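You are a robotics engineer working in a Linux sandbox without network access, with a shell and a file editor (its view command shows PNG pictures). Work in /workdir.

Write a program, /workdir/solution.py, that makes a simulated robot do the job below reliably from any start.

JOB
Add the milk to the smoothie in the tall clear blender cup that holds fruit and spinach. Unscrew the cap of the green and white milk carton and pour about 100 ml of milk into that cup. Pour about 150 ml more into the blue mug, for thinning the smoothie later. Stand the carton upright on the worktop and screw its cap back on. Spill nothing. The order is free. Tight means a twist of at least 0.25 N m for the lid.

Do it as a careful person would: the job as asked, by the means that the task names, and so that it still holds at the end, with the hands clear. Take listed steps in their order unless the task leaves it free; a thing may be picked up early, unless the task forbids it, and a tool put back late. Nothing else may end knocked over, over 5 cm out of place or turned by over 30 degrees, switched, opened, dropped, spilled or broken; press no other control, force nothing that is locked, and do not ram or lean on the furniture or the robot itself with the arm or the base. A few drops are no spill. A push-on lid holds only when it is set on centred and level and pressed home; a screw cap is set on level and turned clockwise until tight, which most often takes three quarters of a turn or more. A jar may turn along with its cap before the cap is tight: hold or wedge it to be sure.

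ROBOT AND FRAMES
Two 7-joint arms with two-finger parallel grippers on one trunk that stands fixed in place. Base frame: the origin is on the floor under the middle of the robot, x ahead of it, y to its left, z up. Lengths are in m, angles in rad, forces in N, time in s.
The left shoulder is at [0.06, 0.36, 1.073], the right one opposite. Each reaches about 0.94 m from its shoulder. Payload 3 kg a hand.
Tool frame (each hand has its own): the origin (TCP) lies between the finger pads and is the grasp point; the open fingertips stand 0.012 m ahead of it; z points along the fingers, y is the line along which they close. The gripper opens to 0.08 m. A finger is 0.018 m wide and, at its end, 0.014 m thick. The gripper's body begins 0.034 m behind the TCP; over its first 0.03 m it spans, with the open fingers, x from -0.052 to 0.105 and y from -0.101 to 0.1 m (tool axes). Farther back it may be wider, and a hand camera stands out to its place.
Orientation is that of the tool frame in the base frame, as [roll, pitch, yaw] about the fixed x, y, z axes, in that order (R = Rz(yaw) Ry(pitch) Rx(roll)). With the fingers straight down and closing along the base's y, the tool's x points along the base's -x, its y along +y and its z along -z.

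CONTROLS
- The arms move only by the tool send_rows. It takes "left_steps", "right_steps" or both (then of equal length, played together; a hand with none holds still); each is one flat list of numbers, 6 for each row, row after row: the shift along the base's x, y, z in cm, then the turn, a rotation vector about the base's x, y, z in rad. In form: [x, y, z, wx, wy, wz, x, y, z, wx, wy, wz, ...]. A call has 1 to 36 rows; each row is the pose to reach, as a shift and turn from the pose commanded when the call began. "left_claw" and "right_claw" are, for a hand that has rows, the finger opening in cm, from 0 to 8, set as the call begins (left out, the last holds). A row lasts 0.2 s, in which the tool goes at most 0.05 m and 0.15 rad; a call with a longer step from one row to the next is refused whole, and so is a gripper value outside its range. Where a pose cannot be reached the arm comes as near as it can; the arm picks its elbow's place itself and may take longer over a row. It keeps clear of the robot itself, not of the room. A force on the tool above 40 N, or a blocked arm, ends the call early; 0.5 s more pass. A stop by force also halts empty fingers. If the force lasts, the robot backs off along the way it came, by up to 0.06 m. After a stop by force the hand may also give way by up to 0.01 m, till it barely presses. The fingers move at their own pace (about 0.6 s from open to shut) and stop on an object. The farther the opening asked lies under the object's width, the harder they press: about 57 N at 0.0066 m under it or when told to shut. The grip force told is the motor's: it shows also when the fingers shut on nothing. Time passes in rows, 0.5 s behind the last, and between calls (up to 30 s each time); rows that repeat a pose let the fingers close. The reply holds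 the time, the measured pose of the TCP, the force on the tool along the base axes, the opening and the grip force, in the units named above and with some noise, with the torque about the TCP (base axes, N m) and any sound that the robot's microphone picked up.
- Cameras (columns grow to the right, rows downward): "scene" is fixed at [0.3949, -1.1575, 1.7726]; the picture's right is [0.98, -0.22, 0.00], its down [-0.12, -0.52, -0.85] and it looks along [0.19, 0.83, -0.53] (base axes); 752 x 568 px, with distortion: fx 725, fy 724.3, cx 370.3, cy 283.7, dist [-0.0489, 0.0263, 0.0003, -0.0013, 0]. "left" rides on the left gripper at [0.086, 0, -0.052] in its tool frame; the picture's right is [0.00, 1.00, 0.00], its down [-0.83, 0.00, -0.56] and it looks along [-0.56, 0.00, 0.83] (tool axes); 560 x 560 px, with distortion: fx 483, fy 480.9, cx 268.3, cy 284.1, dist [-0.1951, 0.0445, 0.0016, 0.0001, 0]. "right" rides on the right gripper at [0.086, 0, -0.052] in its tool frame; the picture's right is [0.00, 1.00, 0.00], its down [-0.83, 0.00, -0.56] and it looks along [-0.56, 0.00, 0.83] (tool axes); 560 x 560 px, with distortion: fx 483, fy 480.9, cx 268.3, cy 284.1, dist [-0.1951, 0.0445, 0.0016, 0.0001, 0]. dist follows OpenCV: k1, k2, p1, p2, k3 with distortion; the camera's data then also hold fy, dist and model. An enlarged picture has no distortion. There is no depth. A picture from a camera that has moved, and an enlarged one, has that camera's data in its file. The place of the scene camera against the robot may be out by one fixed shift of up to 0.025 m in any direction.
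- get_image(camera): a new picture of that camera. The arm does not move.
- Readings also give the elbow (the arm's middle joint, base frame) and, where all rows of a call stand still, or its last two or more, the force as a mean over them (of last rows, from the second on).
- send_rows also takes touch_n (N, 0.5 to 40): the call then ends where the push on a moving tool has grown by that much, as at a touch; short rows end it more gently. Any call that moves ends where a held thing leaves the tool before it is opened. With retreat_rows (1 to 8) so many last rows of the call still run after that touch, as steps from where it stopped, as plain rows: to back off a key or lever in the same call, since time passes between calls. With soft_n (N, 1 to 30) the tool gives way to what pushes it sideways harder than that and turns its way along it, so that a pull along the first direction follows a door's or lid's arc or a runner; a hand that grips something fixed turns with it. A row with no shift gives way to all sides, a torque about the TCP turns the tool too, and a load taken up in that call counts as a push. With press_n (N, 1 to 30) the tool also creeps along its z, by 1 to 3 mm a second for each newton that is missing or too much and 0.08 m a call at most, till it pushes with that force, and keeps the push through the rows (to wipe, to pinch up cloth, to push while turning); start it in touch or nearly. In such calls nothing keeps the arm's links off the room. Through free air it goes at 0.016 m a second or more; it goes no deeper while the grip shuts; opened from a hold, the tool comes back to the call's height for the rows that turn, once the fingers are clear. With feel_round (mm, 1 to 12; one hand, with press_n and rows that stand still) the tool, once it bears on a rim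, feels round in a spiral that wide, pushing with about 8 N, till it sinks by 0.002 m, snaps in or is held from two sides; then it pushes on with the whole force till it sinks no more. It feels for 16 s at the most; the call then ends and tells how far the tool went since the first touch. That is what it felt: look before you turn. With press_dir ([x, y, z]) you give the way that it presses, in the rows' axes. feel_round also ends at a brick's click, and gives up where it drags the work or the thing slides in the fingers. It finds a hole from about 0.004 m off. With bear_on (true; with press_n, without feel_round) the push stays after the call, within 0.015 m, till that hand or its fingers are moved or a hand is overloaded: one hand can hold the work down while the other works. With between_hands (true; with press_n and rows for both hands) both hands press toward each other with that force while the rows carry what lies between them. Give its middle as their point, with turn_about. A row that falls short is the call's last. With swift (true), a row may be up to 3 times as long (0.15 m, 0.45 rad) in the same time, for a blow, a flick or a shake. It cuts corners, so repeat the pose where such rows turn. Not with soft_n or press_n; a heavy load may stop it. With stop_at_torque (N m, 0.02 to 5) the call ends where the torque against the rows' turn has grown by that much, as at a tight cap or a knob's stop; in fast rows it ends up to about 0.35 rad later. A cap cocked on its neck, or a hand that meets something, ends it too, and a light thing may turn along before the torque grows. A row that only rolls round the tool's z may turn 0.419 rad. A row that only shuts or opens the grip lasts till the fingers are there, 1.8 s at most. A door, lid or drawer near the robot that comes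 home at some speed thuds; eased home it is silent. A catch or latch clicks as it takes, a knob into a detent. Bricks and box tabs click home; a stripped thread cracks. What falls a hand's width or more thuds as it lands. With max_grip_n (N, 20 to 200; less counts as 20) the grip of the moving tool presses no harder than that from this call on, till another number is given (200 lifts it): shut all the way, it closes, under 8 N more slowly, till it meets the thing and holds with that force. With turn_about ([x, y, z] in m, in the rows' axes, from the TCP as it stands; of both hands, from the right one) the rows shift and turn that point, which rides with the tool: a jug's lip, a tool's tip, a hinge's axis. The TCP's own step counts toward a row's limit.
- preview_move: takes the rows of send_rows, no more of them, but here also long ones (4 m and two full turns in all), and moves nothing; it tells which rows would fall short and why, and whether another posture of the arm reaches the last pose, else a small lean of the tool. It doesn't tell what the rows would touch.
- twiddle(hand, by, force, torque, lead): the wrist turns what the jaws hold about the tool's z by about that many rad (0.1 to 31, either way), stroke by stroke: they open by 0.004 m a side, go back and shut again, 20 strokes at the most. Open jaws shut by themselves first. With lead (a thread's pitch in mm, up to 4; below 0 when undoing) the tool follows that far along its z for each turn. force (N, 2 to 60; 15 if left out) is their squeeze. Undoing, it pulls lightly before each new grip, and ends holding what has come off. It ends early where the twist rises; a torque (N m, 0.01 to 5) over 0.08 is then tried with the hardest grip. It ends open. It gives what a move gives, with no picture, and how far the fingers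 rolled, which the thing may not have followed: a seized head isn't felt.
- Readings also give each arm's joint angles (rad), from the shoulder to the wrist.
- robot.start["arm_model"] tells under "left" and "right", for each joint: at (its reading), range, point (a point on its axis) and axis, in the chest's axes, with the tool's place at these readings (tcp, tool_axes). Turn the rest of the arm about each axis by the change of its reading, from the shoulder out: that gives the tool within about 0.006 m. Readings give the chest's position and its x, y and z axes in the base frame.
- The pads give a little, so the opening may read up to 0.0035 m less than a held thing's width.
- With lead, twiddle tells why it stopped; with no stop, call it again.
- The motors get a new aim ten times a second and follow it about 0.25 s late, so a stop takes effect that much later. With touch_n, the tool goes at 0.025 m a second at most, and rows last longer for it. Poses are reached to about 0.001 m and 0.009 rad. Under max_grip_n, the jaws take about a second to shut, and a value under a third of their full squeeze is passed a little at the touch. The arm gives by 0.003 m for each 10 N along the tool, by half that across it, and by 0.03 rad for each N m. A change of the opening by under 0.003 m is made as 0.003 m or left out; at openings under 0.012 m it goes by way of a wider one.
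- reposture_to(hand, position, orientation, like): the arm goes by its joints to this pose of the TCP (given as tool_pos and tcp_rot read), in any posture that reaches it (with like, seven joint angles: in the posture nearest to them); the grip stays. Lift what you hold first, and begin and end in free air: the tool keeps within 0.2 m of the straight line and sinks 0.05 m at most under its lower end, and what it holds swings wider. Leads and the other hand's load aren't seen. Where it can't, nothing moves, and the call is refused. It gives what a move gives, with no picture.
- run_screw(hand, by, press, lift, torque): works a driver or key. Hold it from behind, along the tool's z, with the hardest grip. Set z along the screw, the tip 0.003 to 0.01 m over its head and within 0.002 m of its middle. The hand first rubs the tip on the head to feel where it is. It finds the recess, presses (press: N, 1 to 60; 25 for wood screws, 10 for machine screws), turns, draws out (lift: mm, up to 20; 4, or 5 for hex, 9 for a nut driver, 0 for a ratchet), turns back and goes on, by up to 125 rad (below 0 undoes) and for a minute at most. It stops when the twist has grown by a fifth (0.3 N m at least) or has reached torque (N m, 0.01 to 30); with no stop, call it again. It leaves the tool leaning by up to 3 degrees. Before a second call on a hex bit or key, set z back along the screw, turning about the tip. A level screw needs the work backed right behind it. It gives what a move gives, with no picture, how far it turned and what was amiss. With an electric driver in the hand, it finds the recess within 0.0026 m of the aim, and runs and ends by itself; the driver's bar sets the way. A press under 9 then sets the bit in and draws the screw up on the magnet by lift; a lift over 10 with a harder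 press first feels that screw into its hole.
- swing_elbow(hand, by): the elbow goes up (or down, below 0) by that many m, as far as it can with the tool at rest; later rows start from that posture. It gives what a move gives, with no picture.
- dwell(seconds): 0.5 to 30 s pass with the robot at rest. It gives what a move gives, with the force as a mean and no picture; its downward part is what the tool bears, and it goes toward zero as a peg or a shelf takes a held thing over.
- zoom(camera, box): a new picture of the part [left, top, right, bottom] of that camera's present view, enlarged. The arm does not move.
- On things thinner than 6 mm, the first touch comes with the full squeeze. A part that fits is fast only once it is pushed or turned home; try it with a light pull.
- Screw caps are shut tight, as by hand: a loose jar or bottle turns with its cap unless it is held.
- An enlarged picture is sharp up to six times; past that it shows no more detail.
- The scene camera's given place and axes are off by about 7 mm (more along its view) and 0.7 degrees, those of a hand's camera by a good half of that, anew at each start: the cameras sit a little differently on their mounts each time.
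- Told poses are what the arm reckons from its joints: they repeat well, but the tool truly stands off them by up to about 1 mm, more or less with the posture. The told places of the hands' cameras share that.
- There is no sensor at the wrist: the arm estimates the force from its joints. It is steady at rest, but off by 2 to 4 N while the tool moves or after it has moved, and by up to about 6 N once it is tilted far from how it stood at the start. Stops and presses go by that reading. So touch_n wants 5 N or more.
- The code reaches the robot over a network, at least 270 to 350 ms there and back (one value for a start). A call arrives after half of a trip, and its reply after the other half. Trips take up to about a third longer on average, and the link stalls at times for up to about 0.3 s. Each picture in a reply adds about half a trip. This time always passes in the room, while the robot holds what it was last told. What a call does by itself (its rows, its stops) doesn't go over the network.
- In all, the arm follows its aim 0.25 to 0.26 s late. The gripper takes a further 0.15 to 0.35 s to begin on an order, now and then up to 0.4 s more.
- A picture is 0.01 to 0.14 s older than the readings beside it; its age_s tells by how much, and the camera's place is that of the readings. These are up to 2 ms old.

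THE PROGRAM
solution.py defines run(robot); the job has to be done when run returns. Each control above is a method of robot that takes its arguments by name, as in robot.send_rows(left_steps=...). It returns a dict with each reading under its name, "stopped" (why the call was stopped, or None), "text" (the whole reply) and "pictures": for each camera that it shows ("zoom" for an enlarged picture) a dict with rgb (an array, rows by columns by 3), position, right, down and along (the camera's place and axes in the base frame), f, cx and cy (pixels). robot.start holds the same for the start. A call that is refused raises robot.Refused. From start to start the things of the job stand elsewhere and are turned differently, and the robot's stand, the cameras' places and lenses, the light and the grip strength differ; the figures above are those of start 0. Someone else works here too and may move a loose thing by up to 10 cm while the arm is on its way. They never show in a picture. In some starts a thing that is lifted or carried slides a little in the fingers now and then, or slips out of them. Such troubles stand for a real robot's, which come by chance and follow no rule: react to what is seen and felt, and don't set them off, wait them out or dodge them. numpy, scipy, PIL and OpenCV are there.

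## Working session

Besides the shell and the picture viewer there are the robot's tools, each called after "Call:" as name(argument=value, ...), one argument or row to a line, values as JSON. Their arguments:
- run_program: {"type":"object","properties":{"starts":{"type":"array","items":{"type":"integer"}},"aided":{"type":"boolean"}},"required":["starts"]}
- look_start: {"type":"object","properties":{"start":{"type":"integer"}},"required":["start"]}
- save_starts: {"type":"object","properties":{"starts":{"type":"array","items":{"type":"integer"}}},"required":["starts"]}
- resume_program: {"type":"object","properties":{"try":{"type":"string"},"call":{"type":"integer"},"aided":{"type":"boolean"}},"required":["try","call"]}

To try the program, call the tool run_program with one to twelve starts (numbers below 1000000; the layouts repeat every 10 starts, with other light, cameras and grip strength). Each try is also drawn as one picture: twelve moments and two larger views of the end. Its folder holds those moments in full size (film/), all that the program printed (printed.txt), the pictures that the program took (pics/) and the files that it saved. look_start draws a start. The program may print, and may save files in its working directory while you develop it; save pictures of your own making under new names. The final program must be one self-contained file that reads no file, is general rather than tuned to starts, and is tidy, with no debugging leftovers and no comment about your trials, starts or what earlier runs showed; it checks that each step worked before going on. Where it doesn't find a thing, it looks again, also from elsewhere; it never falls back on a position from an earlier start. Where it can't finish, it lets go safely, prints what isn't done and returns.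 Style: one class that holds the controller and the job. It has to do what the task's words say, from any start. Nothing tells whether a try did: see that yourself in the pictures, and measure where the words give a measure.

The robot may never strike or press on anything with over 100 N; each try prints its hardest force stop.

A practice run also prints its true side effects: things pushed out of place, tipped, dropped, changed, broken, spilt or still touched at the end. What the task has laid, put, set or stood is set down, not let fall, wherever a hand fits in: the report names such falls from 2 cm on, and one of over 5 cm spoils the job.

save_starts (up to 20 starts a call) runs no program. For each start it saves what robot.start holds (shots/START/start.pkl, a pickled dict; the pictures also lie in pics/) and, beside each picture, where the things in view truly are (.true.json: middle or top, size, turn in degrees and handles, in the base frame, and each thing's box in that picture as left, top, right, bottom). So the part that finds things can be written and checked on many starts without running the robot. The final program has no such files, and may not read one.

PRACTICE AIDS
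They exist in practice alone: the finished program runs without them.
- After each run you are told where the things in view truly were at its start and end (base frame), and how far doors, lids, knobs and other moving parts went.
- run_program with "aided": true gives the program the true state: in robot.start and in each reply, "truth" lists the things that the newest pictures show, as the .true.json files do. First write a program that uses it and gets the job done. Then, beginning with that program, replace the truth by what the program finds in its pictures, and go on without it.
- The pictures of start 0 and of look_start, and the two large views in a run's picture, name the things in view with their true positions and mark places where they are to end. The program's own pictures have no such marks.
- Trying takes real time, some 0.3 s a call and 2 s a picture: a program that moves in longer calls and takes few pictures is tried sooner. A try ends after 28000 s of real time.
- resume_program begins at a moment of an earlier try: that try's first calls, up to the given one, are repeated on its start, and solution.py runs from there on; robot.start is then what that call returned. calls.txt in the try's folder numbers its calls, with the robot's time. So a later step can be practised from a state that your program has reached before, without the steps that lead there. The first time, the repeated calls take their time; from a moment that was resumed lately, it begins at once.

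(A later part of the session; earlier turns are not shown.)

```bash
cd /workdir && sed -n 420,760p dev/job.py
```

```text
    fruit = ramp((r - b) / (r + 12), 0.4, 0.55)
    return 0.5 * (share(pic, leaf, grid, 0.033, [0.068, 0.078, 0.088], np.linspace(-1.4, 1.4, 9))
                  - share(pic, leaf, grid, 0.042, [0.06, 0.075, 0.09], [-1.6, 1.6])
                  + share(pic, fruit, grid, 0.022, [0.011, 0.015, 0.019], np.linspace(-1.2, 1.2, 9))
                  - share(pic, fruit, grid, 0.03, [0.001, 0.005, 0.008], np.linspace(-0.8, 0.8, 9)))


def spot_vessel(pic, name, centre, half, step):
    """The rough place of the "cup" or the "mug" in a picture, or None."""
    grid = plane(centre, half, step, TABLE).reshape(-1, 3)
    from_side = pic["along"][2] > -0.5
    scores = (mug_scores if name == "mug" else cup_side_scores if from_side else cup_scores)(pic, grid)
    return grid[np.argmax(scores), :2] if scores.max() > 0.42 else None


def find_rim(pic, name, guess):
    """The middle of a vessel's rim in an enlarged picture from above, or None."""
    r, g, b = channels(pic, 1.0)
    warm, light = np.log((r + 8) / (b + 8)), np.log(r + g + b + 30)

    def white_to_blue(centre, spokes, radii):
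        inner, outer = (sample(pic, warm, centre + spokes * (radii + extra)) for extra in (-0.0007, 0.0007))
        return inner - outer

    def dark_line(centre, spokes, radii):
        inner, line, outer = (sample(pic, light, centre + spokes * (radii + extra)) for extra in (-0.002, 0, 0.002))
        return np.minimum(inner, outer) - line

    if name == "mug":
        rim = fit_circle(white_to_blue, guess, MUG_RIM, MUG_GLAZE_R, 0.016, 0.1)
    else:
        rim = fit_circle(dark_line, guess, CUP_RIM, CUP_RIM_R, 0.016, 0.06)
    return rim[0] if rim is not None and len(rim[1]) >= 30 else None


def handle_heading(pic, xy):
    """The side of the mug on which its handle stands out."""
    headings = np.radians(np.arange(0, 360, 5.0))
    loop = np.array([[0.047, 0.081], [0.058, 0.08], [0.068, 0.071], [0.072, 0.057], [0.068, 0.042], [0.056, 0.028]])
    points = at(xy, TABLE) + unit(headings)[:, None] * loop[:, :1] + loop[:, 1:] * UP
    circle = at(xy, 0) + unit(headings) * (MUG_R + 0.002)
    body = cv2.convexHull(np.float32(project(pic, np.r_[circle + TABLE * UP, circle + MUG_RIM * UP])))
    clear = np.array([[cv2.pointPolygonTest(body, (float(u), float(v)), False) < 0 for u, v in row]
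                      for row in project(pic, points)])
    score = ((sample(pic, mug_blue(pic), points, 0.4) - 0.4) * clear).sum(1)
    return headings[np.argmax(gaussian_filter1d(score, 1.5, mode="wrap"))]


def cup_milk(pic, empty, xy):
    """The milk (ml) in the cup, from the height up to which its wall is whiter than in the picture `empty`."""
    heights = np.arange(0.004, 0.1, 0.0005)
    wall = facing_wall(pic, at(xy, 0), np.interp(heights, *CUP_WALL), TABLE + heights, np.linspace(-0.8, 0.8, 61))
    now, before = (np.log(sample(p, channels(p)[2], wall, 0) + 10) for p in (pic, empty))
    rough = heights[np.argmax(np.cumsum(np.mean(now - before, axis=1) - 0.25))]
    steps = np.pad(np.clip(now[:-4] - now[4:], -0.1, 0.5).mean(1), 2)
    return np.interp(heights[np.argmax(steps * (abs(heights - rough) < 0.006))], *CUP_SCALE)


# ---------------------------------------------------------------------------------------------- the job

class MilkJob:
    """The controller of both arms, and the job's steps. A step that cannot be done raises RuntimeError."""

    def __init__(self, robot):
        self.robot = robot
        self.readings = dict(robot.start)
        self.hand_points = lattice(HAND_BOXES)
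        self.shoulder, self.camera, self.mount_error = {}, {}, {}
        for hand in ("left", "right"):
            self.shoulder[hand] = np.add(robot.start["chest position"], robot.start["arm_model"][hand]["point"][1])
            (p, axes), pic = self.pose(hand), robot.start["pictures"][hand]
            self.camera[hand] = (pic["position"] - p) @ axes, axes.T @ camera_axes(pic)
            self.mount_error[hand] = np.zeros(6)
        self.place = {}
        self.edge = self.handle = self.carton_yaw = None
        self.spot = self.spot_yaw = None
        self.grip_pose = self.load = self.lip = None
        self.cap_rest = None
        self.closed = True

        # Guesses of the milk in the carton and of how readily it flows, and the weight that each guess has.
        self.milk, self.gains = (grid.ravel() for grid in np.meshgrid(np.arange(520, 1001, 4.0), np.geomspace(0.5, 2, 9)))
        self.weights = np.exp(-0.5 * (np.log(self.gains) / 0.35) ** 2)
        self.weights /= self.weights.sum()
        self.poured = {name: np.zeros_like(self.milk) for name in AMOUNTS}

    # ------------------------------------------------------------------------------------------ motion

    def call(self, control, **arguments):
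        reply = getattr(self.robot, control)(**arguments)
        self.readings.update(reply)
        return reply

    def pose(self, hand):
        axes = Rotation.from_euler("xyz", self.readings[hand + "_tcp_rot"]).as_matrix()
        return np.array(self.readings[hand + "_tool_pos"]), axes

    def send(self, hand, poses, **options):
        """Plays poses as the rows of one call; tells whether they ran without a stop."""
        start, axes = self.pose(hand)
        rows = np.ravel([np.r_[100 * (p - start), turn_between(axes, r)] for p, r in poses])
        return not self.call("send_rows", **{hand + "_steps": rows.tolist()}, **options)["stopped"]

    def glide(self, hand, *waypoints, step=0.035, swing=0.11, **options):
        """Goes through waypoints, easing in and out, at about `step` (m) or `swing` (rad) a row."""
        poses = [self.pose(hand), *waypoints]
        lengths = [max(np.linalg.norm(b[0] - a[0]) / step, np.linalg.norm(turn_between(a[1], b[1])) / swing, 1e-3)
                   for a, b in zip(poses, poses[1:])]
        marks = np.r_[0, np.cumsum(lengths)]
        calls = int(marks[-1] / 28) + 1
        rows = int(np.ceil(1.25 * marks[-1] / calls))
        u = np.arange(1, rows + 1) / rows
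        eased = 0.5 * u + 0.5 * u * u * (3 - 2 * u)
        return all(self.send(hand, between(poses, marks, (k + eased) * marks[-1] / calls), **options)
                   for k in range(calls))

    def travel(self, hand, *waypoints, **options):
        """Glides through free air and makes sure that the hand has arrived."""
        goal = waypoints[-1]
        for route in (waypoints, [goal]):
            if not self.glide(hand, *route, **options):
                raise RuntimeError(f"the {hand} hand was stopped on its way: {self.readings['stopped']}")
            p, axes = self.pose(hand)
            miss = np.linalg.norm(p - goal[0]) + 0.1 * np.linalg.norm(turn_between(axes, goal[1]))
            if miss < 0.004:
                return
        if miss > 0.012:
            raise RuntimeError(f"the {hand} hand does not reach its goal")

    def set_claw(self, hand, opening):
        self.send(hand, [self.pose(hand)], **{hand + "_claw": 100 * opening})

    def holds(self, hand, width):
        """Whether the fingers press on something of about this width."""
        return abs(self.readings[hand + "_width"] - width + 0.002) < 0.005 and self.readings[hand + "_grip_force"] > 8

    def stretch(self, hand, pose):
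        """The distance from the shoulder to the wrist that a pose asks for."""
        along = pose[1][:, 2]
        d = pose[0] - WRIST_BACK * along - self.shoulder[hand]
        return float(np.hypot(d @ along, np.linalg.norm(np.cross(d, along)) - WRIST_OUT))

    def heading(self, hand, xy):
        return float(np.arctan2(xy[1] - self.shoulder[hand][1], xy[0] - self.shoulder[hand][0]))

    def over(self, hand, point, standoff, yaw, lean_toward=None):
        """A pose that points down at a point, leaning outward no more than the arm's reach asks."""
        toward = self.heading(hand, point) if lean_toward is None else lean_toward
        for lean in np.radians(np.arange(0, 39, 3)):
            pose = backed((point, turn(unit(toward - QUARTER) * lean) @ pointing_down(yaw)), standoff)
            if self.stretch(hand, pose) <= REACH:
                break
        return pose

    def looking_at(self, hand, point, azimuth, elevation, distance):
        """The pose from which a hand's camera looks at a point, with the fingers above its line of sight."""
        along = -np.cos(elevation) * unit(azimuth) - np.sin(elevation) * UP
        right = unit(azimuth - QUARTER)
        offset, mount = self.camera[hand]
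        axes = Rotation.from_matrix(np.c_[right, np.cross(along, right), along] @ mount.T).as_matrix()
        return point - distance * along - axes @ offset, axes

    # ----------------------------------------------------------------------------------------- looking

    def picture(self, hand, corrected=True):
        pic = dict(self.call("get_image", camera=hand)["pictures"][hand], tool=self.pose(hand)[1])
        return remounted(pic, self.mount_error[hand]) if corrected else pic

    def enlargement(self, hand, pic, point, half):
        """A new, enlarged picture of what lies within `half` (m) of a point in the present view `pic`."""
        size = half * pic["f"] / np.linalg.norm(point - pic["position"])
        middle = np.clip(project(pic, point), size, np.array(pic["rgb"].shape[1::-1]) - 1 - size)
        box = [int(v) for v in np.r_[middle - size, middle + size]]
        zoom = self.call("zoom", camera=hand, box=box)["pictures"]["zoom"]
        return remounted(dict(zoom, tool=self.pose(hand)[1]), self.mount_error[hand])

    def go_to_lookout(self, hand, number=0):
        y, yaw = LOOKOUTS[hand][number]
        p, axes = self.pose(hand)
        lookout = np.array([0.39, y, TABLE + 0.53]), turn(unit(yaw - QUARTER) * 0.1) @ pointing_down(yaw)
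        self.travel(hand, (at(p, max(p[2], NECK_TOP + 0.05)), axes), lookout, step=0.039, swing=0.118)

    def scan(self, hand, names):
        """Notes the places of those of the things that a hand's camera sees from a lookout; returns the others."""
        pic, missing = self.picture(hand), []
        centre = (0.72, pic["position"][1] + 0.5 * pic["along"][1])
        self.edge = self.edge or find_edge(pic)
        for name in names:
            if name == "carton":
                score, xy, yaw = square_top(pic, centre, 0.36)
                xy, self.carton_yaw = (xy, yaw) if score > 0.35 else (None, self.carton_yaw)
            else:
                xy = spot_vessel(pic, name, centre, 0.39, 0.006)
            if xy is None:
                missing.append(name)
                continue
            self.place[name] = xy
            if name == "mug":
                self.handle = handle_heading(pic, xy)
        return missing

    def search(self, names, hands):
        """Looks for things from one lookout after another."""
        for number in range(3):
            for hand in hands:
                self.go_to_lookout(hand, number)
                names = self.scan(hand, names)
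                if number:
                    self.go_to_lookout(hand)
                if not names:
                    return
        raise RuntimeError("not found: the " + " and the ".join(names))

    def glance(self, hand):
        """Measures the carton anew from where a hand is; returns how far off it stood, or infinity if unseen."""
        found = find_carton(self.picture(hand), self.place["carton"])
        if found is None:
            return np.inf
        moved = gap(found[0], self.place["carton"])
        self.place["carton"], self.carton_yaw = found[:2]
        return moved

    def sight_carton(self, hand):
        """Measures the carton, and the camera's error on its mount, in three views; ends right over the cap."""
        aside = QUARTER if hand == "right" else -QUARTER
        for _ in range(3):
            yaw, views = self.heading(hand, self.place["carton"]), []
            for extra, standoff in ((aside, 0.1), (0.0, 0.1), (0.0, 0.048)):
                yaw = nearest_face(self.carton_yaw, yaw)
                collar = at(self.place["carton"], COLLAR_Z)
                self.travel(hand, self.over(hand, collar, standoff, yaw + extra), swing=0.118)
                pic = self.picture(hand, corrected=False)
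                found = find_carton(pic, collar)
                if found is None:
                    return False
                self.place["carton"], self.carton_yaw = found[:2]
                if gap(found[0], collar) > 0.025:
                    break
                views.append((pic, found[2]))
            else:
                error, xy, misfit = fit_mount(views)
                if misfit < 0.0005 and np.linalg.norm(error[:3]) < 0.014:
                    self.mount_error[hand], self.place["carton"] = error, xy
                    return True
        return False

    # ---------------------------------------------------------------------------------------- planning

    def obstacles(self):
        mug = self.place["mug"]
        return [(mug, MUG_R, MUG_RIM), (mug + 0.058 * unit(self.handle)[:2], 0.02, MUG_RIM - 0.008),
                (self.place["cup"], CUP_R, CUP_RIM)]

    def carton_points(self, xy, yaw):
        side = (-CARTON_HALF, CARTON_HALF)
        return placed((at(xy, 0), turn(UP * yaw)), lattice([(side, side, (TABLE, CARTON_TOP))], 0.01))

    def side_pose(self, xy, yaw, standoff=0.0):
        return backed((at(xy, SIDE_GRIP), pointing_level(yaw)), 0.005 + standoff)

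    def choose_spot(self, yaws):
        """Picks a free place on the worktop where the right hand can hold the carton and the left turn its cap."""
        front = min(xy[0] for xy in self.place.values()) - 0.04
        front = front if self.edge is None else min(self.edge, front)
        obstacles, choices = self.obstacles(), []
        for x in np.arange(front + 0.045, self.place["cup"][0] - 0.16, 0.01):
            for y in np.arange(-0.24, 0.2, 0.01):
                room = min(gap((x, y), xy) - radius for xy, radius, _ in obstacles) - np.sqrt(2) * CARTON_HALF
                stretch = max(self.stretch(hand, (at((x, y), z), pointing_down(0)))
                              for hand, z in (("left", CAP_GRIP + 0.012), ("right", TOP_GRIP)))
                cost = (gap((x, y), (0.57, 0.0)) + 2 * max(0, 0.06 - room) + 1.5 * max(0, front + 0.07 - x)
                        + 3 * max(0, stretch - 0.67))
                if room > 0.01 and stretch < REACH + 0.008:
                    choices += [(cost + 0.5 * abs(yaw - QUARTER), x, y, yaw) for yaw in yaws]
        for _, x, y, yaw in sorted(choices):
            way_in = [self.side_pose((x, y), yaw, standoff) for standoff in np.linspace(0, 0.2, 6)]
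            if all(lift_needed(placed(pose, self.hand_points), obstacles, 0.012) == 0 for pose in way_in):
                self.spot, self.spot_yaw = np.array([x, y]), yaw
                return
        raise RuntimeError("there is no free place for the carton within both hands' reach")

    def pour_path(self, name, yaw):
        """The right hand's way from the standing carton to the vessel, and its poses by tilt over the vessel."""
        tilts, poses = np.radians(np.arange(48, 106, 3.0)), []
        for tilt in tilts:
            aside = np.interp(np.degrees(tilt), [63, 78], [0.021, 0.002])
            lip = at(self.place[name], RIM[name] + 0.03) - 0.012 * unit(yaw - QUARTER) - aside * unit(yaw)
            axes = pointing_level(yaw, tilt)
            poses.append((lip - axes @ self.lip, axes))
        poses = raised_clear(poses, self.load, self.obstacles(), slope=1.5)
        way = between([shifted(self.grip_pose, CARRY_HEIGHT * UP), poses[0]], [0, 1], np.linspace(0, 1, 16))
        return raised_clear(way, self.load, self.obstacles()), tilts, poses

    def choose_pour(self, name):
        """Picks the direction in which the fingers point while pouring, and a watching pose clear of that pour."""
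        def pour_cost(yaw):
            way, _, poses = self.pour_path(name, yaw)
            stretch = max(self.stretch("right", pose) for pose in way + poses)
            return 0.02 * abs(yaw - 1.45) + poses[11][0][2] + 5 * max(0, stretch - REACH + 0.01)

        yaw = min(np.radians(np.arange(55, 111, 9.0)), key=pour_cost)
        way, _, poses = self.pour_path(name, yaw)
        swept = cKDTree(np.concatenate([placed(pose, self.load) for pose in way[::2] + poses[::3]]))
        aim, elevation, distance, best = (TABLE + 0.09, 0.33, 0.3, 0.35) if name == "cup" else (TABLE + 0.06, 1.0, 0.38, 0)

        def view(azimuth):
            return self.looking_at("left", at(self.place[name], aim), azimuth, elevation, distance)

        def view_cost(azimuth):
            points = placed(view(azimuth), self.hand_points)
            room = swept.query(points, distance_upper_bound=0.04)[0].min()
            sight = at(self.place[name], TABLE + 0.01) + np.linspace(0.15, 1, 18)[:, None] * (
                view(azimuth)[0] - at(self.place[name], TABLE + 0.01))
            hidden = name == "cup" and lift_needed(sight, self.obstacles()[:2], 0.025) > 0.01
            return (0.02 * abs(azimuth - yaw - best) + 3 * max(0, 0.04 - room) + 0.03 * hidden
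                    + 5 * max(0, self.stretch("left", view(azimuth)) - REACH + 0.01)
                    + max(0, points[:, 1].max() - self.shoulder["left"][1] - 0.22))

        return yaw, view(min(np.radians(np.arange(15, 136, 10.0)), key=view_cost))

    # -------------------------------------------------------------------------------------- the carton

    def holds_carton(self):
        return self.holds("right", 2 * CARTON_HALF)

    def carry(self, *waypoints, **options):
        """Glides with the carton; tells whether it arrived and is still held."""
        return self.glide("right", *waypoints, **options) and self.holds_carton()

    def lower_carton(self, height):
        """Lowers the upright carton till the worktop bears it; returns by how much the TCP stays above `height`."""
        p, axes = self.pose("right")
        self.glide("right", (at(p, height - 0.003), axes), step=0.0025, touch_n=9)
        return self.pose("right")[0][2] - height

    def carry_by_top(self):
        """Takes the carton by its top and stands it on the work spot; tells whether it arrived."""
        if not self.sight_carton("right"):
            return False
        xy, looking = self.place["carton"], self.pose("right")[1][:, 1]
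        yaw = nearest_face(self.carton_yaw, np.arctan2(looking[1], looking[0]) - QUARTER)
```

```bash
cd /workdir && sed -n 760,1082p dev/job.py
```

```text
        yaw = nearest_face(self.carton_yaw, np.arctan2(looking[1], looking[0]) - QUARTER)
        grasp = self.over("right", at(xy, TOP_GRIP), 0, yaw, lean_toward=yaw)
        self.travel("right", backed(grasp, 0.055))
        arrived = self.glance("right") < 0.004 and self.glide("right", grasp, step=0.005, touch_n=9)
        if arrived:
            self.set_claw("right", 0)
            arrived = self.holds_carton()
        if arrived:
            self.scan("left", ["mug", "cup"])
            self.choose_spot(np.radians([90, 70, 50]))
            grasp = self.pose("right")
            swing = turn(UP * (nearest_face(self.spot_yaw, self.heading("right", self.spot)) - yaw))
            goal = at(self.spot, 0) + swing @ (grasp[0] - at(xy, 0)), swing @ grasp[1]
            ends = [shifted(pose, CARRY_HEIGHT * UP) for pose in (grasp, goal)]
            load = (self.carton_points(xy, yaw) - grasp[0]) @ grasp[1]
            way = raised_clear(between(ends, [0, 1], np.linspace(0, 1, 20)), load, self.obstacles())
            arrived = self.carry(way[0], step=0.008) and self.carry(*way, ends[1], step=0.025, swing=0.09)
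            if self.holds_carton():
                self.lower_carton(grasp[0][2])
        if arrived:
            self.place["carton"], self.carton_yaw = self.spot, self.spot_yaw
        self.set_claw("right", 0.08)
        self.travel("right", backed(self.pose("right"), 0.07))
        return arrived

    def side_route(self):
        """The right hand's way from over the work spot to beside it."""
        turning = at(self.spot, TABLE + 0.3) - 0.22 * unit(self.spot_yaw), pointing_down(self.spot_yaw)
        return [turning, shifted(self.side_pose(self.spot, self.spot_yaw, 0.135), 0.035 * UP),
                self.side_pose(self.spot, self.spot_yaw, 0.085)]

    def on_spot(self):
        askew = abs(nearest_face(self.carton_yaw, self.spot_yaw) - self.spot_yaw)
        return gap(self.place["carton"], self.spot) < 0.02 and askew < 0.2

    def close_from_side(self):
        """Closes the right hand on the carton while the left camera watches; tells whether it holds."""
        xy, yaw = self.place["carton"], nearest_face(self.carton_yaw, self.spot_yaw)
        self.travel("right", self.side_pose(xy, yaw, 0.055), step=0.015)
        if self.glance("left") > 0.003 or not self.glide("right", self.side_pose(xy, yaw), step=0.005, touch_n=9):
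            return False
        self.set_claw("right", 0)
        if not self.holds_carton() or self.glance("left") > 0.008:
            return False
        self.note_grip()
        return True

    def note_grip(self):
        """Notes how the standing carton sits in the right hand."""
        self.grip_pose = p, axes = self.pose("right")
        xy = self.place["carton"]
        self.load = np.r_[self.hand_points, (self.carton_points(xy, self.carton_yaw) - p) @ axes]
        self.lip = (at(xy, NECK_TOP) - p) @ axes - [0, NECK_R, 0]

    def release_from_side(self):
        self.grip_pose = None
        self.set_claw("right", 0.08)
        p, axes = backed(self.pose("right"), 0.085)
        self.travel("right", (p, axes), step=0.015)

    def hold_from_side(self):
        """Takes the carton from the side where it stands, if that is the work spot; tells whether it holds."""
        for _ in range(2):
            if not (self.sight_carton("left") and self.on_spot()):
                break
            if self.close_from_side():
                return True
            self.set_claw("right", 0.08)
            self.travel("right", self.side_route()[-1], step=0.015)
        self.withdraw()
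        return False

    def withdraw(self):
        """Takes the open right hand from beside the carton up into free air, and the left to its lookout."""
        self.go_to_lookout("left")
        p, axes = self.pose("right")
        self.travel("right", (p + 0.04 * UP - 0.05 * axes[:, 2], axes), self.side_route()[0], swing=0.118)

    def take_carton(self):
        """Brings the carton to the work spot and holds it there from the side."""
        for _ in range(4):
            self.go_to_lookout("left")
            self.search(["carton"], ("right", "left"))
            if self.carry_by_top():
                self.travel("right", *self.side_route(), swing=0.118)
                if self.hold_from_side():
                    return
        raise RuntimeError("the carton could not be taken")

    def stand_carton(self, way):
        """Brings the carton back along the way of a pour and stands it; takes it afresh if it slid or slipped."""
        p = self.pose("right")[0]
        reached = np.argmin([np.linalg.norm(p - pose[0]) for pose in way])
        over_spot = shifted(self.grip_pose, CARRY_HEIGHT * UP)
        if self.holds_carton():
            self.carry(*way[reached::-1], over_spot, step=0.02, swing=0.06)
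        if self.holds_carton():
            early = self.lower_carton(self.grip_pose[0][2])
            self.hover()
            if early < 0.002 and self.glance("left") < 0.003:
                return
            self.release_from_side()
            if self.hold_from_side():
                return
        else:
            self.release_from_side()
            self.withdraw()
        self.take_carton()

    # ----------------------------------------------------------------------------------------- the cap

    def holds_cap(self):
        return self.holds("left", 2 * CAP_R)

    def cap_pose(self, rise=0.0):
        """The pose in which the left hand grips the closed cap, or a pose right above it."""
        return at(self.place["carton"], CAP_GRIP + rise), pointing_down(self.spot_yaw - QUARTER)

    def hover(self):
        """Takes the left hand to where it sees the neck, and what it holds, from above."""
        yaw = self.spot_yaw - QUARTER
        self.move_watcher(self.over("left", at(self.place["carton"], COLLAR_Z) + 0.004 * unit(yaw), 0.075, yaw))
        if abs(self.readings["left_joint angles"][2]) > 0.6:
            self.call("swing_elbow", hand="left", by=0.1)

    def held_cap(self):
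        """How the cap sits in the hovering hand: its middle and its turn (tool axes), or None if that is unclear."""
        pic, tool = self.picture("left"), self.pose("left")
        return fit_held_cap(self.enlargement("left", pic, placed(tool, 0.008 * UP), 0.026), tool)

    def unscrew(self):
        self.travel("left", self.cap_pose(0.022), left_claw=4.5)
        if not self.glide("left", self.cap_pose(), step=0.005, touch_n=9):
            raise RuntimeError("the fingers do not get round the cap")
        self.closed = False
        for _ in range(3):
            self.call("twiddle", hand="left", by=-9, force=40, torque=1.5, lead=-3)
            if self.holds_cap():
                self.travel("left", backed(self.pose("left"), 0.03), step=0.008)
                self.hover()
                return
        raise RuntimeError("the cap does not come off")

    def set_cap_on(self):
        """Sets the held cap level on the neck, allowing for how it has slid in the fingers, and grips it centred."""
        seen = self.held_cap()
        slid = np.zeros(4) if seen is None or self.cap_rest is None else (seen - self.cap_rest) * [1, 0, 1, 1]
        astray = np.linalg.norm(slid[:3]) > 0.002 or abs(slid[3]) > 0.08
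        p, axes = self.cap_pose(0.013)
        if astray:
            middle = p + axes @ (0.008 * UP)
            axes = axes @ turn([0, -slid[3], 0])
            p = middle - axes @ (0.008 * UP + slid[:3])
        self.travel("left", (p + 0.015 * UP, axes), (p, axes), step=0.008)
        self.send("left", [self.pose("left")] * 6, press_n=6)
        if astray:
            self.set_claw("left", 0.045)
            self.travel("left", self.cap_pose(0.005), step=0.004)
            self.set_claw("left", 0)
            self.send("left", [self.pose("left")] * 6, press_n=6)

    def screw_on(self):
        for _ in range(3):
            if not self.holds_cap():
                raise RuntimeError("the cap has slipped out of the fingers")
            self.set_cap_on()
            stop = self.call("twiddle", hand="left", by=12, force=40, torque=0.45, lead=3)["stopped"]
            self.travel("left", backed(self.pose("left"), 0.03), step=0.01)
            self.travel("left", self.cap_pose(0.03), swing=0.118)
            self.closed = "twist" in str(stop) and cap_misfit(self.picture("left"), self.place["carton"]) < 0.0016
            if self.closed:
                return
            self.unscrew()
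        raise RuntimeError("the cap does not go on tight")

    # ----------------------------------------------------------------------------------------- pouring

    def move_watcher(self, pose):
        """Takes the left hand to a pose by a way that passes over everything on the worktop."""
        def lifted(p, axes):
            rise = max(0.0, NECK_TOP + 0.055 - p[2])
            return p + rise * (UP - 0.6 * unit(self.heading("left", p))), axes

        self.travel("left", lifted(*self.pose("left")), lifted(*pose), pose)

    def measure_vessel(self, name):
        """Measures a vessel from where the left hand is; returns how far off it stood, or infinity if unseen."""
        pic = self.picture("left")
        rough = spot_vessel(pic, name, self.place[name], 0.14, 0.004)
        if rough is None:
            return np.inf
        zoom = self.enlargement("left", pic, at(rough, RIM[name] - 0.02), 0.08)
        rim = find_rim(zoom, name, rough)
        xy = rough if rim is None else rim
        moved, self.place[name] = gap(xy, self.place[name]), xy
        if name == "mug":
            self.handle = handle_heading(pic, xy)
        return moved

    def drift(self, name):
        """How far a vessel now stands from its noted place, as the watching camera sees it."""
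        if name == "mug":
            return self.measure_vessel("mug")
        rough = spot_vessel(self.picture("left"), "cup", self.place["cup"], 0.1, 0.003)
        return np.inf if rough is None else gap(rough, self.place["cup"])

    def watch(self, name):
        """Finds a vessel and takes the left camera to where it sees the milk rise; returns the pour's direction."""
        for _ in range(4):
            moved = 0.0
            if name == "cup":
                xy = self.place["cup"]
                self.move_watcher(self.looking_at("left", at(xy, CUP_RIM - 0.02), self.heading("left", xy) + np.pi, 0.72, 0.35))
                moved = self.measure_vessel("cup")
            if moved < np.inf:
                yaw, view = self.choose_pour(name)
                self.move_watcher(view)
                moved = self.drift(name)
            if moved < 0.015:
                return yaw
            if moved == np.inf:
                self.search([name], ("left",))
        raise RuntimeError(f"the {name} does not stay in view")

    def roll(self):
        """The right hand's roll about its fingers, from the pose in which it holds a thing upright."""
        axes = self.pose("right")[1]
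        return float(np.arctan2(axes[2, 1], -axes[2, 0]))

    def tilted(self, rolls):
        """The carton's tilt at these rolls of the hand."""
        return np.asarray(rolls) - np.arctan2(self.grip_pose[1][2, 1], -self.grip_pose[1][2, 0])

    def served(self, name):
        return float(self.weights @ self.poured[name])

    def tip(self, name, path, rolls):
        """Rolls the carton over a vessel, and books what flows out; returns the pause before the rows began."""
        start, then = self.roll(), self.readings["t"]
        ran = self.send("right", between(path[1], path[0], rolls))
        pause = max(0.0, self.readings["t"] - then - 0.5 + ARM_LAG - ROW_TIME * len(rolls))
        rolls = rolls + (self.roll() - rolls[-1]) * np.arange(1, len(rolls) + 1) / len(rolls)
        left = drained(self.milk, self.gains, self.tilted(tilt_course(start, pause, rolls)))
        self.poured[name] += self.milk - left
        self.milk = left
        return pause if ran and self.holds_carton() else None

    def weigh_guesses(self, name, seen):
        """Favours the guesses that agree with the milk seen in a vessel; a first few ml do not show."""
        misses = (np.maximum(self.poured[name], 15) - max(seen, 15)) / (4 + 0.04 * seen)
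        self.weights = self.weights * (1 + misses ** 2 / 6) ** -3.5
        self.weights /= self.weights.sum()

    def next_rolls(self, name, path, pause):
        """Plans the next call of a pour: its rolls, and whether it ends by tipping back with the amount reached."""
        roll, likely = self.roll(), self.weights > 1e-3 * self.weights.max()
        milk, gains, weights = self.milk[likely], self.gains[likely], self.weights[likely] / self.weights[likely].sum()

        def outcome(*calls):
            starts = [roll] + [rolls[-1] for rolls in calls]
            course = np.concatenate([tilt_course(start, pause, rolls) for start, rolls in zip(starts, calls)])
            return self.served(name) + weights @ (milk - drained(milk, gains, self.tilted(course)))

        def too_fast(goal):
            return weights @ (gains * outflow(milk - kept_volume(self.tilted(goal))) > POUR_RATE) > 0.15

        goal = roll
        while goal < path[0][-1] and not too_fast(goal + 0.002):
            goal += 0.002
        onward = np.linspace(roll, goal, 2 + int((goal - roll) / 0.02))[1:]
        back = -np.radians([3, 7, 11])
        if outcome(onward, goal + back) < AMOUNTS[name]:
            return onward, False
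        stays = np.r_[roll, onward, np.full(10, goal)]
        endings = [np.r_[stays[1:n + 1], stays[n] + back] for n in range(len(stays))]
        return min(endings, key=lambda rolls: abs(outcome(rolls) - AMOUNTS[name])), True

    def meter(self, name, path):
        """Pours into a vessel till it holds its amount, by a model of the flow that each picture corrects."""
        view, xy = self.picture("left"), self.place[name]
        window = (at(xy, TABLE + 0.05), 0.062) if name == "cup" else (at(xy, TABLE + 0.07), 0.052)
        empty, pause = self.enlargement("left", view, *window), 1.2
        for _ in range(60):
            rolls, ending = self.next_rolls(name, path, min(pause, 1.6))
            pause = self.tip(name, path, rolls)
            if pause is None:
                return
            pic = self.enlargement("left", view, *window)
            if name == "cup":
                self.weigh_guesses(name, cup_milk(pic, empty, xy))
            if ending and self.served(name) > AMOUNTS[name] - 8:
                return

    def serve(self, name):
        for _ in range(3):
            way, *path = self.pour_path(name, self.watch(name))
            if (self.carry(way[0], step=0.008) and self.carry(*way, path[1][0], step=0.02, swing=0.06)
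                    and self.drift(name) < 0.015):
                self.meter(name, path)
                if self.holds_carton():
                    self.carry(*between(path[1], path[0], np.linspace(self.roll(), path[0][0], 8)), swing=0.09)
            self.stand_carton(way)
            if self.served(name) > AMOUNTS[name] - 12:
                return
        raise RuntimeError(f"the pour into the {name} could not be finished")

    # ----------------------------------------------------------------------------------- the whole job

    def run(self):
        self.search(["mug", "cup"], ("left", "right"))
        self.take_carton()
        self.unscrew()
        self.cap_rest = self.held_cap()
        self.serve("cup")
        self.serve("mug")
        self.screw_on()
        self.release_from_side()
        self.withdraw()


def run(robot):
    warnings.filterwarnings("ignore", message="Gimbal lock")
    MilkJob(robot).run()
```

```bash
cd /workdir && cat dev/wrap.py solution.py && cat dev/fitm.py dev/mugl.py dev/fake.py && cat dev/simmeter.py
```

```text
import sys,pickle,time,traceback,numpy as np,warnings
warnings.filterwarnings('ignore')
import job
from job import *
np.set_printoptions(precision=4,suppress=True,linewidth=200)
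class Dev(job.MilkJob):
    n=0; k=0; truth={}
    def log(s,*a):
        print(*a,file=open('log.txt','a'))
    def call(s,control,**a):
        t0=time.time(); r=super().call(control,**a); s.n+=1; fr=[f.name for f in traceback.extract_stack()[:-1] if f.filename.endswith(('job.py','wrap.py','solution.py')) and f.name not in('noted_','<genexpr>','call','send','glide','run','picture','enlargement')]
        s.truth=dict(s.truth,**{t['name']:t for t in r.get('truth',[])})
        T={t['name']:t for t in r.get('truth',[])}
        tr=' '.join('%s%s y%s t%s'%(n[:4],T[n]['centre'],T[n]['yaw'],T[n]['tilt']) for n in('milk carton','lid','mug','tall blender cup') if n in T)
        ex={x:b for x,b in r.items() if not x.startswith(('left_','right_','chest','head')) and x not in('text','t','truth','pictures') and b not in(None,'')}
        h='left' if any('left' in str(x) for x in list(a)+[a.get('hand'),a.get('camera')]) else 'right'; R=s.readings
        st='' if control in('get_image','zoom') else '%s %s F%s T%s w%s g%s q%s'%(R[h+'_tool_pos'],R[h+'_tcp_rot'],R[h+'_force'],R[h+'_wrist_torque'],R[h+'_width'],R[h+'_grip_force'],np.round(R[h+'_joint angles'],2).tolist())
        s.log(s.n,'t',R['t'],'(%.0f)'%(time.time()-t0),'/'.join(fr[-3:]),control,h,st,ex or '','|',tr)
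        s.where='_'.join(fr[-2:]); s.T=T
        return r
    def keep(s,pic,kind):
        pickle.dump(dict(pic,truth=s.T,place=dict(s.place),t=s.readings['t']),open('%03d_%s_%s.pkl'%(s.n,s.where,kind),'wb')); return pic
    def picture(s,hand,corrected=True): return s.keep(super().picture(hand,corrected),hand)
    def enlargement(s,*a): return s.keep(super().enlargement(*a),'zoom')
    tips=[]
    def tip(s,name,path,rolls):
        a=dict(name=name,then=s.readings['t'],start=s.roll(),rolls=rolls,zero=-s.tilted(0.0)); r=super().tip(name,path,rolls)
        a.update(t=s.readings['t'],end=s.roll(),pause=r,served=s.served(name),n=s.n,F=s.readings['right_force']); s.tips.append(a); pickle.dump(s.tips,open('tips.pk','wb'))
        s.log('   ## tip %s %.1f->%.1f rows %d pause %s served %.0f left %.0f gain %.2f'%(name,np.degrees(a['start']),np.degrees(a['end']),len(rolls),r,a['served'],s.weights@s.milk,s.weights@s.gains)); return r
    def weigh_guesses(s,name,seen):
        super().weigh_guesses(name,seen); s.tips[-1]['seen']=seen; s.log('   ## seen %s -> %.0f'%(seen,s.served(name)))
    def note(s,tag):
        s.log('   ##',tag,{k:np.round(v,4).tolist() for k,v in s.place.items()},'yaw',s.carton_yaw and round(np.degrees(s.carton_yaw),1),'handle',s.handle and round(np.degrees(s.handle)),'edge',s.edge,'spot',s.spot,s.spot_yaw,'mount',{h:np.round(1e3*m,1).tolist() for h,m in s.mount_error.items()})
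def noted(name):
    def noted_(s,*a,**k):
        r=getattr(super(Dev,s),name)(*a,**k); s.note('%s%s -> %s'%(name,[x for x in a if isinstance(x,(str,list))],r if not isinstance(r,tuple) else r[0])); return r
    setattr(Dev,name,noted_)
for n in('scan','sight_carton','glance','choose_spot','measure_vessel','drift','held_cap','lower_carton','choose_pour'):
    if hasattr(job.MilkJob,n): noted(n)
def go(j):
    t0=time.time()
    try: j.run(); print('ended t',j.readings['t'],'wall %.0f'%(time.time()-t0))
    except Exception as e: j.log(traceback.format_exc()); print('FAILED t',j.readings['t'],repr(e)[:200])
def weigh(j,name,wt,tag=''):
    """dev only: put a thing on the kitchen scale with the left hand and photograph the display"""
    S=np.array([wt[0]-0.015-0.025,wt[1]+0.525+0.02]); xy=j.place[name]; h='left'
    yaw=nearest_face(j.carton_yaw,0.0) if name=='carton' else j.heading(h,xy); yawS=j.heading(h,S)
    side=0 if name=='carton' else (1 if name=='cup' else (-1 if np.sin(j.handle-yaw)>0 else 1))
    z={'carton':TOP_GRIP,'mug':MUG_RIM-0.011,'cup':CUP_RIM-0.008}[name]; r={'carton':0,'mug':0.037,'cup':0.0385}[name]
    def P(xy,yaw,dz,lean): return at(xy,z+dz)+side*r*unit(yaw+QUARTER),turn(unit(yaw-QUARTER)*lean)@pointing_down(yaw)
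    for lean in np.radians(np.arange(0,61,3)):
        if max(j.stretch(h,P(xy,yaw,0.02,lean)),j.stretch(h,P(S,yawS,0.04,lean)))<0.69: break
    a,b=P(xy,yaw,0,lean),P(S,yawS,0.018,lean); op=0.08 if name=='carton' else 0.034
    def hi(p,dz): return shifted(p,dz*UP-0.5*dz*unit(j.heading(h,p[0])))
    def carry(a,b,up):
        j.travel(h,backed(a,0.05),left_claw=op*100); j.glide(h,a,step=0.008); j.set_claw(h,0)
        j.glide(h,shifted(a,0.02*UP),hi(a,up),hi(b,up),shifted(b,0.02*UP),step=0.022); j.glide(h,shifted(b,-0.002*UP),step=0.003,touch_n=12)
        j.set_claw(h,op); j.glide(h,backed(j.pose(h),0.06))
    up=0.13 if name=='carton' else 0.11 if name=='cup' and j.place['mug'][0]>0.7 else 0.045
    j.move_watcher(backed(a,0.1)); carry(a,b,up)
    D=np.array([wt[0]-0.015,wt[1]+0.525-0.085,0.918])
    j.move_watcher(j.looking_at(h,D,np.pi+0.25,0.9,0.42)); pic=j.picture(h)
    zm=j.enlargement(h,pic,D,0.06); cv2.imwrite('scale_%s%s.png'%(name,tag),zm['rgb'][...,::-1])
    j.move_watcher(backed(b,0.1))
    if name=='carton':
        A=np.array([wt[0]-0.29,wt[1]+0.67]); carry(b,P(A,j.heading(h,A),0,lean),0.04)
    else: carry(b,a,up)
    j.go_to_lookout(h)
import sys,os; sys.path.insert(0,'/workdir/dev')
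from wrap import *
from fake import L
class D(Dev):
    ladder=False
    def call(s,control,**a):
        if control=='twiddle' and a['by']>0 and s.ladder:
            for tq in (0.15,0.25,0.45,0.45,0.7,1.0):
                r=super().call(control,**dict(a,torque=tq)); print('tq',tq,r['fingers rolled'],r['stopped'],r.get('heard'),s.truth['lid']['yaw'],s.truth['lid']['foot_top_z'])
            return r
        return super().call(control,**a)
def run(robot):
    T={t['name']:t for t in robot.start['truth']}; wt=T['worktop']['top']
    l=min(L,key=lambda k:gap(L[k][0],T['milk carton']['centre']))
    job.AMOUNTS.update(cup=[100,80,120,100,90,110,100,85,115,100][l],mug=[150,170,130,150,160,140,150,175,135,150][l])
    j=D(robot); j.ladder=l in(1,9); print(l,job.AMOUNTS)
    if l in(0,6):
        try:
            j.search(["mug","cup"],("left","right"))
            for n in('mug','cup'):
                t=T[{'cup':'tall blender cup'}.get(n,n)]
                j.place[n]=np.array(t['centre'][:2])-(0.019*unit(np.radians(t['yaw']))[:2] if n=='mug' else np.array([-0.003,-0.001])); weigh(j,n,wt,'0')
        except Exception as e: print('weigh',repr(e)[:150])
    go(j); print({n:round(j.served(n)) for n in j.poured},'left',round(j.weights@j.milk))
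    if j.readings['t']>100 and j.grip_pose is None:
        try:
            for n in('carton','mug','cup'): weigh(j,n,wt)
        except Exception as e: print('weigh',repr(e)[:150])
from cupdata import *
D=pickle.load(open('cup.pk','rb'))
W={'008_start40':(87,143,562),'008_start42':(58,123,621),'008_start43':(None,141,566),'008_start44':(50,150,531),'008_start47':(56,161,588),'008_start48':(58,125,583),'008_start49':(63,142,None)}
def tips(r): return pickle.load(open('../runs/%s/tips.pk'%r,'rb'))
def course(t):
    rolls=np.array(t['rolls']); rolls=rolls+(t['end']-rolls[-1])*np.arange(1,len(rolls)+1)/len(rolls)
    pause=max(0,t['t']-t['then']-0.25-0.2*len(rolls)); return tilt_course(t['start'],pause,rolls)-t['zero']
def kept(tilt,w=0.068,h=0.216,lip=0.009,top=0.233):
    b=top-(np.arange(40)+.5)/40*h; return 1e6*w*h*np.clip(w/2-lip+b/np.tan(tilt)[...,None],0,w).mean(-1)
def sim(T,V,g=16,p=1.7,**geo):
    out=[]; V0=V
    for t in T:
        for k in kept(course(t),**geo): V-=TICK*g*(max(V-k,0)/84)**p
        out.append(V0-V)
    return np.array(out)
def hue_level(w,thr=0.07):
    hue=cv2.GaussianBlur(np.log((w[...,0]+5)/(w[...,1]+5)),(0,0),1.0)[:,4:-12]
    ref=np.percentile(hue[2:14],30); ev=np.percentile(abs(hue-ref),88,axis=1)
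    i=np.argmin(np.cumsum(np.clip(ev-thr,-0.03,0.03))); return H[i],ev
if __name__=='__main__':
    from v3 import panel
    ims=[]
    for r in D:
        print(r,np.round([1e3*hue_level(w)[0] for w in D[r][1]]),W.get(r))
        for w in D[r][1][-4:]:
            z,ev=hue_level(w); ims.append(panel(np.log((w[...,0]+5)/(w[...,1]+5)),[ev*4],-0.1,0.5,[(z-H[0])/(H[-1]-H[0])]))
    sheet(ims,12,'/tmp/a.png',160)
from fitm import *
from v3 import panel
def mug_level(pic,xy,dbg=False):
    heights=np.arange(0.002,0.08,0.0004)
    wall=facing_wall(pic,at(xy,0),MUG_INNER_R,TABLE+heights,np.pi+np.linspace(-0.7,0.7,57))
    ray=pic['position']-wall; through=wall+ray*(MUG_RIM-wall[...,2:])/ray[...,2:]
    light=sample(pic,np.log(channels(pic,1.0)[2]+10),wall)
    light[np.linalg.norm(through[...,:2]-xy,axis=-1)>MUG_INNER_R-0.002]=np.nan
    light=light; n=3
    d=np.nan_to_num(light[:-2*n]-light[2*n:]); 
    from scipy.ndimage import uniform_filter1d
    steps=np.clip(d,-0.1,0.15).mean(1); steps=np.pad(steps-uniform_filter1d(steps,31),n)
    i=np.argmax(steps)
    return (heights[i],steps[i],light,steps) if dbg else (heights[i],steps[i])
if __name__=='__main__':
    V0=dict(zip(D,[766,836,767,729,688,758,772,730,688])); ims=[]; A_=[]
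    for r in D:
        TT=tips(r)
        if TT[-1]['name']!='mug': continue
        T,P=series(r,'mug'); nc=len(TT)-len(T); S=sim(TT,V0[r],15.57,1.242,w=0.0657,lip=0.0045); S=np.r_[0,S[nc:]-S[nc-1]]
        L=[mug_level(p,p['place']['mug'],True) for p in P]
        print(r[-2:],' '.join('%.0f:%.1f(%.0f)'%(s,1e3*l[0],100*l[1]) for s,l in zip(S,L))); A_+=[(s,1e3*l[0],l[1],k==len(S)-1) for k,(s,l) in enumerate(zip(S,L))]
        for k in(0,4,8,-1): ims.append(panel(L[k][2]-np.nanmedian(L[k][2]),[L[k][3]*6],-0.6,0.6))
    sheet(ims,12,'/tmp/a.png',160); A_=np.array(A_); g=A_[:,0]>20
    for m in(g&(A_[:,3]==0),A_[:,3]==1):
        c=np.polyfit(A_[m,1],A_[m,0],1); print(c,np.std(np.polyval(c,A_[m,1])-A_[m,0]))
# kinematic stand-in: checks rows, reach, and planning for all layouts (no pictures)
import numpy as np,pickle,time,job
from job import *
from kin import Arm
np.set_printoptions(precision=3,suppress=True,linewidth=200)
L={0:((.634,-.488),-69,(.602,.237),173,(.856,-.001)),1:((.691,-.01),-154,(.67,.264),65,(.856,.049)),2:((.634,-.011),57,(.575,.43),18,(.806,.099)),3:((.679,-.092),26,(.59,.08),75,(.806,-.002)),4:((.64,-.408),-39,(.685,-.02),5,(.906,.049)),5:((.56,-.295),-170,(.566,.334),157,(.856,.048)),6:((.522,-.236),-101,(.611,.283),27,(.856,.099)),7:((.73,-.347),21,(.63,.272),-59,(.906,-.001)),8:((.739,-.186),37,(.539,.308),-58,(.856,.049)),9:((.635,-.213),84,(.627,.307),65,(.856,.048))}
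class R: start=pickle.load(open('/workdir/shots/0/start.pkl','rb'))
def setup(l,dm=(0,0),dc=(0,0)):
    c,cy,m,h,k=L[l]; j=MilkJob(R); j.handle=np.radians(h); j.place=dict(carton=np.array(c),mug=np.array(m)-0.019*unit(j.handle)[:2]+dm,cup=np.array(k)+dc); j.edge=k[0]-0.351
    return j
def plan(j):
    t0=time.process_time(); j.choose_spot(np.radians([90,70,50])); out='spot %s %d'%(j.spot,np.degrees(j.spot_yaw))
    j.place['carton']=j.spot; j.carton_yaw=j.spot_yaw; p,a=j.side_pose(j.spot,j.spot_yaw); j.pose=lambda h:(p,a); j.note_grip()
    for n in('cup','mug'):
        yaw,v=j.choose_pour(n); way,tl,po=j.pour_path(n,yaw); lip=[placed(x,j.lip)[2]-RIM[n] for x in po]
        d=v[0]-at(j.place[n],0); sw=np.concatenate([placed(x,j.load) for x in way+po]); pts=placed(v,j.hand_points)
        out+=' | %s yaw %d az %d sR %.3f sL %.3f room %.3f ymax %.2f lip %s lift %.3f'%(n,np.degrees(yaw),np.degrees(np.arctan2(d[1],d[0])),max(j.stretch('right',x) for x in way+po),j.stretch('left',v),cKDTree(sw).query(pts)[0].min(),pts[:,1].max(),np.round(1e3*np.array(lip)[[0,5,8,11,14]]),way[0][0][2]-SIDE_GRIP)
    return out+' %.1fs'%(time.process_time()-t0)
if __name__=='__main__':
    for l in L: print(l,plan(setup(l)))
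# offline check of the pour controller against a plant with other parameters
from fake import *
import sys
class Sim(MilkJob):
    def setup(s,V,g,p,lag=0.4,bias=1.0):
        s.V,s.g,s.p,s.lag,s.bias=V,g,p,lag,bias; s.hist=[(0,0)]; s.cur=s.pr=s.grip_pose; s.readings['t']=0; s.out=0; s.maxq=0; s.trace=[]
    def pose(s,h): return s.pr
    def holds_carton(s): return True
    def adv(s,tilts):
        for k in kept_volume(tilts):
            q=s.g*16*(max(s.V-k,0)/84)**s.p; s.V-=q*TICK; s.out+=q*TICK; s.maxq=max(s.maxq,q); s.hist.append((s.hist[-1][0]+TICK,s.out))
    def send(s,h,poses):
        r=[np.arctan2(a[2,1],-a[2,0]) for _,a in poses]; pause=1.1+0.3*np.random.rand(); s.adv(tilt_course(s.roll(),pause,np.array(r)))
        s.pr=poses[-1]; s.readings['t']+=pause+0.25+0.2*len(r); s.trace.append('%.1f:%.0f'%(np.degrees(r[-1]),s.out)); return True
    def picture(s,h): return None
    def enlargement(s,*a): return None
def run(V,g,p):
    j=setup(9); j.__class__=Sim; j.choose_spot([QUARTER]); j.place['carton']=j.spot; j.carton_yaw=j.spot_yaw; j.pr=j.side_pose(j.spot,j.spot_yaw); j.note_grip(); j.setup(V,g,p)
    job.cup_milk=lambda *a: np.interp(j.hist[-1][0]+0.27-j.lag,*zip(*j.hist))+np.random.randn()*2
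    o=''
    for n in('cup','mug'):
        way,*path=j.pour_path(n,1.43); j.pr=path[1][0]; j.out=0; j.trace=[]; t0=time.process_time(); j.meter(n,path); o+=' | %s %.0f (%.0f) maxq %.0f n %d cpu %.2f'%(n,j.out,j.served(n),j.maxq,len(j.trace),(time.process_time()-t0)/len(j.trace))
        if len(sys.argv)>1: o+='\n'+' '.join(j.trace)+'\n'
    print(V,g,p,o)
if __name__=='__main__':
    for V in(630,740,850):
        for g,p in((1,1.7),(0.6,2),(1.6,1.5)): run(V,g,p)
```

```bash
cd /workdir/dev && cat cupdata.py v9.py ev.py show.py v1.py | head -150; ls ../runs/008_start46 | head -80
```

```text
from v9 import *
H=np.arange(0.004,0.09,0.0005); A=np.linspace(-1.0,1.0,73)
def unwrap(p):
    W=facing_wall(p,at(p['place']['cup'],0),np.interp(H,*CUP_WALL),TABLE+H,A)
    return np.stack([sample(p,c,W,0) for c in channels(p)],-1)
if __name__=='__main__':
    D={}
    for d in sorted(glob.glob('../runs/0*/tips.pk')):
        r=d.split('/')[2]; T,P=series(r,'cup'); D[r]=(T,[unwrap(p) for p in P],[p['age_s'] for p in P])
    pickle.dump(D,open('cup.pk','wb'))
    ims=[]
    for r in list(D)[:9]:
        ims+=[np.clip(1.3*w[::-1],0,255).astype(np.uint8) for w in D[r][1][-6:]]
    sheet(ims,18,'/tmp/a.png',108)
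from v1 import *
def series(run,name):
    d='../runs/'+run; T=[t for t in pickle.load(open(d+'/tips.pk','rb')) if t['name']==name]
    g=lambda n: [pickle.load(open(f,'rb')) for f in glob.glob(d+'/%03d_*zoom.pkl'%n)]
    P=[g(T[0]['n']-1)[0]]+[x for t in T for x in g(t['n']+1)]
    return T,P
if __name__=='__main__':
    ims=[]
    for s in (40,44,48):
        T,P=series('008_start%d'%s,'cup'); ims+=[np.clip(1.4*p['rgb'][::-1,::-1][:,70:490],0,255).astype(np.uint8) for p in P[-7:]]
    sheet(ims,7,'/tmp/a.png',280)
import pickle,glob,re,numpy as np,warnings,job
from job import *
warnings.filterwarnings('ignore')
np.set_printoptions(precision=1,suppress=True,linewidth=220)
def pics(d,pat): return [(f,pickle.load(open(f,'rb'))) for f in sorted(glob.glob(d+'/*'+pat+'.pkl'))]
def true(c,n):
    t=c['truth'].get({'cup':'tall blender cup','carton':'milk carton'}.get(n,n))
    if t is None: return None
    return np.array(t['centre'][:2])-(0.019*unit(np.radians(t['yaw']))[:2] if n=='mug' else 0)
import sys,re,numpy as np
from slides import parse
d='../runs/'+sys.argv[1]; a,b=int(sys.argv[2]),int(sys.argv[3]); hand=sys.argv[4] if len(sys.argv)>4 else None
for c in parse(d):
    if a<=c['n']<=b and hand in(None,c['h']):
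        q=c['l'].split(' q')[1].split(']')[0]+']'; ex=c['l'].split(' q')[1].split(']',1)[1].split('|')[0]
        ex=re.sub(r'"\w+ joints allow.*?\]','',ex); ex=re.sub(r"[{}']|out of reach, approached as far as the arm can|\(1 is at the shoulder\)",'',ex).strip()[:110]
        print(c['n'],c['where'].replace('/travel','').replace('/<genexpr>','')[:22],c['h'][0],np.round(c['p'],3).tolist(),q.replace(' ',''),ex)
from ev import *
from PIL import Image
import sys
def sheet(ims,cols,out,size=400):
    ims=[Image.fromarray(i).resize((size,int(size*i.shape[0]/i.shape[1])),Image.LANCZOS) for i in ims]
    h=max(i.height for i in ims)
    W=Image.new('RGB',(size*cols,h*((len(ims)+cols-1)//cols)))
    for j,i in enumerate(ims): W.paste(i,((j%cols)*size,(j//cols)*h))
    W.save(out)
if __name__=='__main__':
    a=[];b=[]
    for s in range(30,40):
        P=pics('../runs/007_start%d'%s,'serve_meter_left')
        a.append(P[0][1]['rgb']); b.append(P[1][1]['rgb'])
    sheet(a,5,'/tmp/cup.png',390); sheet(b,5,'/tmp/mug.png',390)
002_search_scan_left.pkl
012_weigh_left.pkl
013_weigh_zoom.pkl
032_weigh_left.pkl
033_weigh_zoom.pkl
044_search_scan_left.pkl
047_search_scan_right.pkl
049_carry_by_top_sight_carton_right.pkl
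051_carry_by_top_sight_carton_right.pkl
053_carry_by_top_sight_carton_right.pkl
056_search_scan_right.pkl
058_carry_by_top_sight_carton_right.pkl
060_carry_by_top_sight_carton_right.pkl
062_carry_by_top_sight_carton_right.pkl
065_search_scan_right.pkl
067_carry_by_top_sight_carton_right.pkl
069_carry_by_top_sight_carton_right.pkl
071_carry_by_top_sight_carton_right.pkl
074_search_scan_right.pkl
076_carry_by_top_sight_carton_right.pkl
078_carry_by_top_sight_carton_right.pkl
080_carry_by_top_sight_carton_right.pkl
calls.txt
film
film.png
log.txt
pics
printed.txt
scale_cup0.png
scale_mug0.png
solution.py
```

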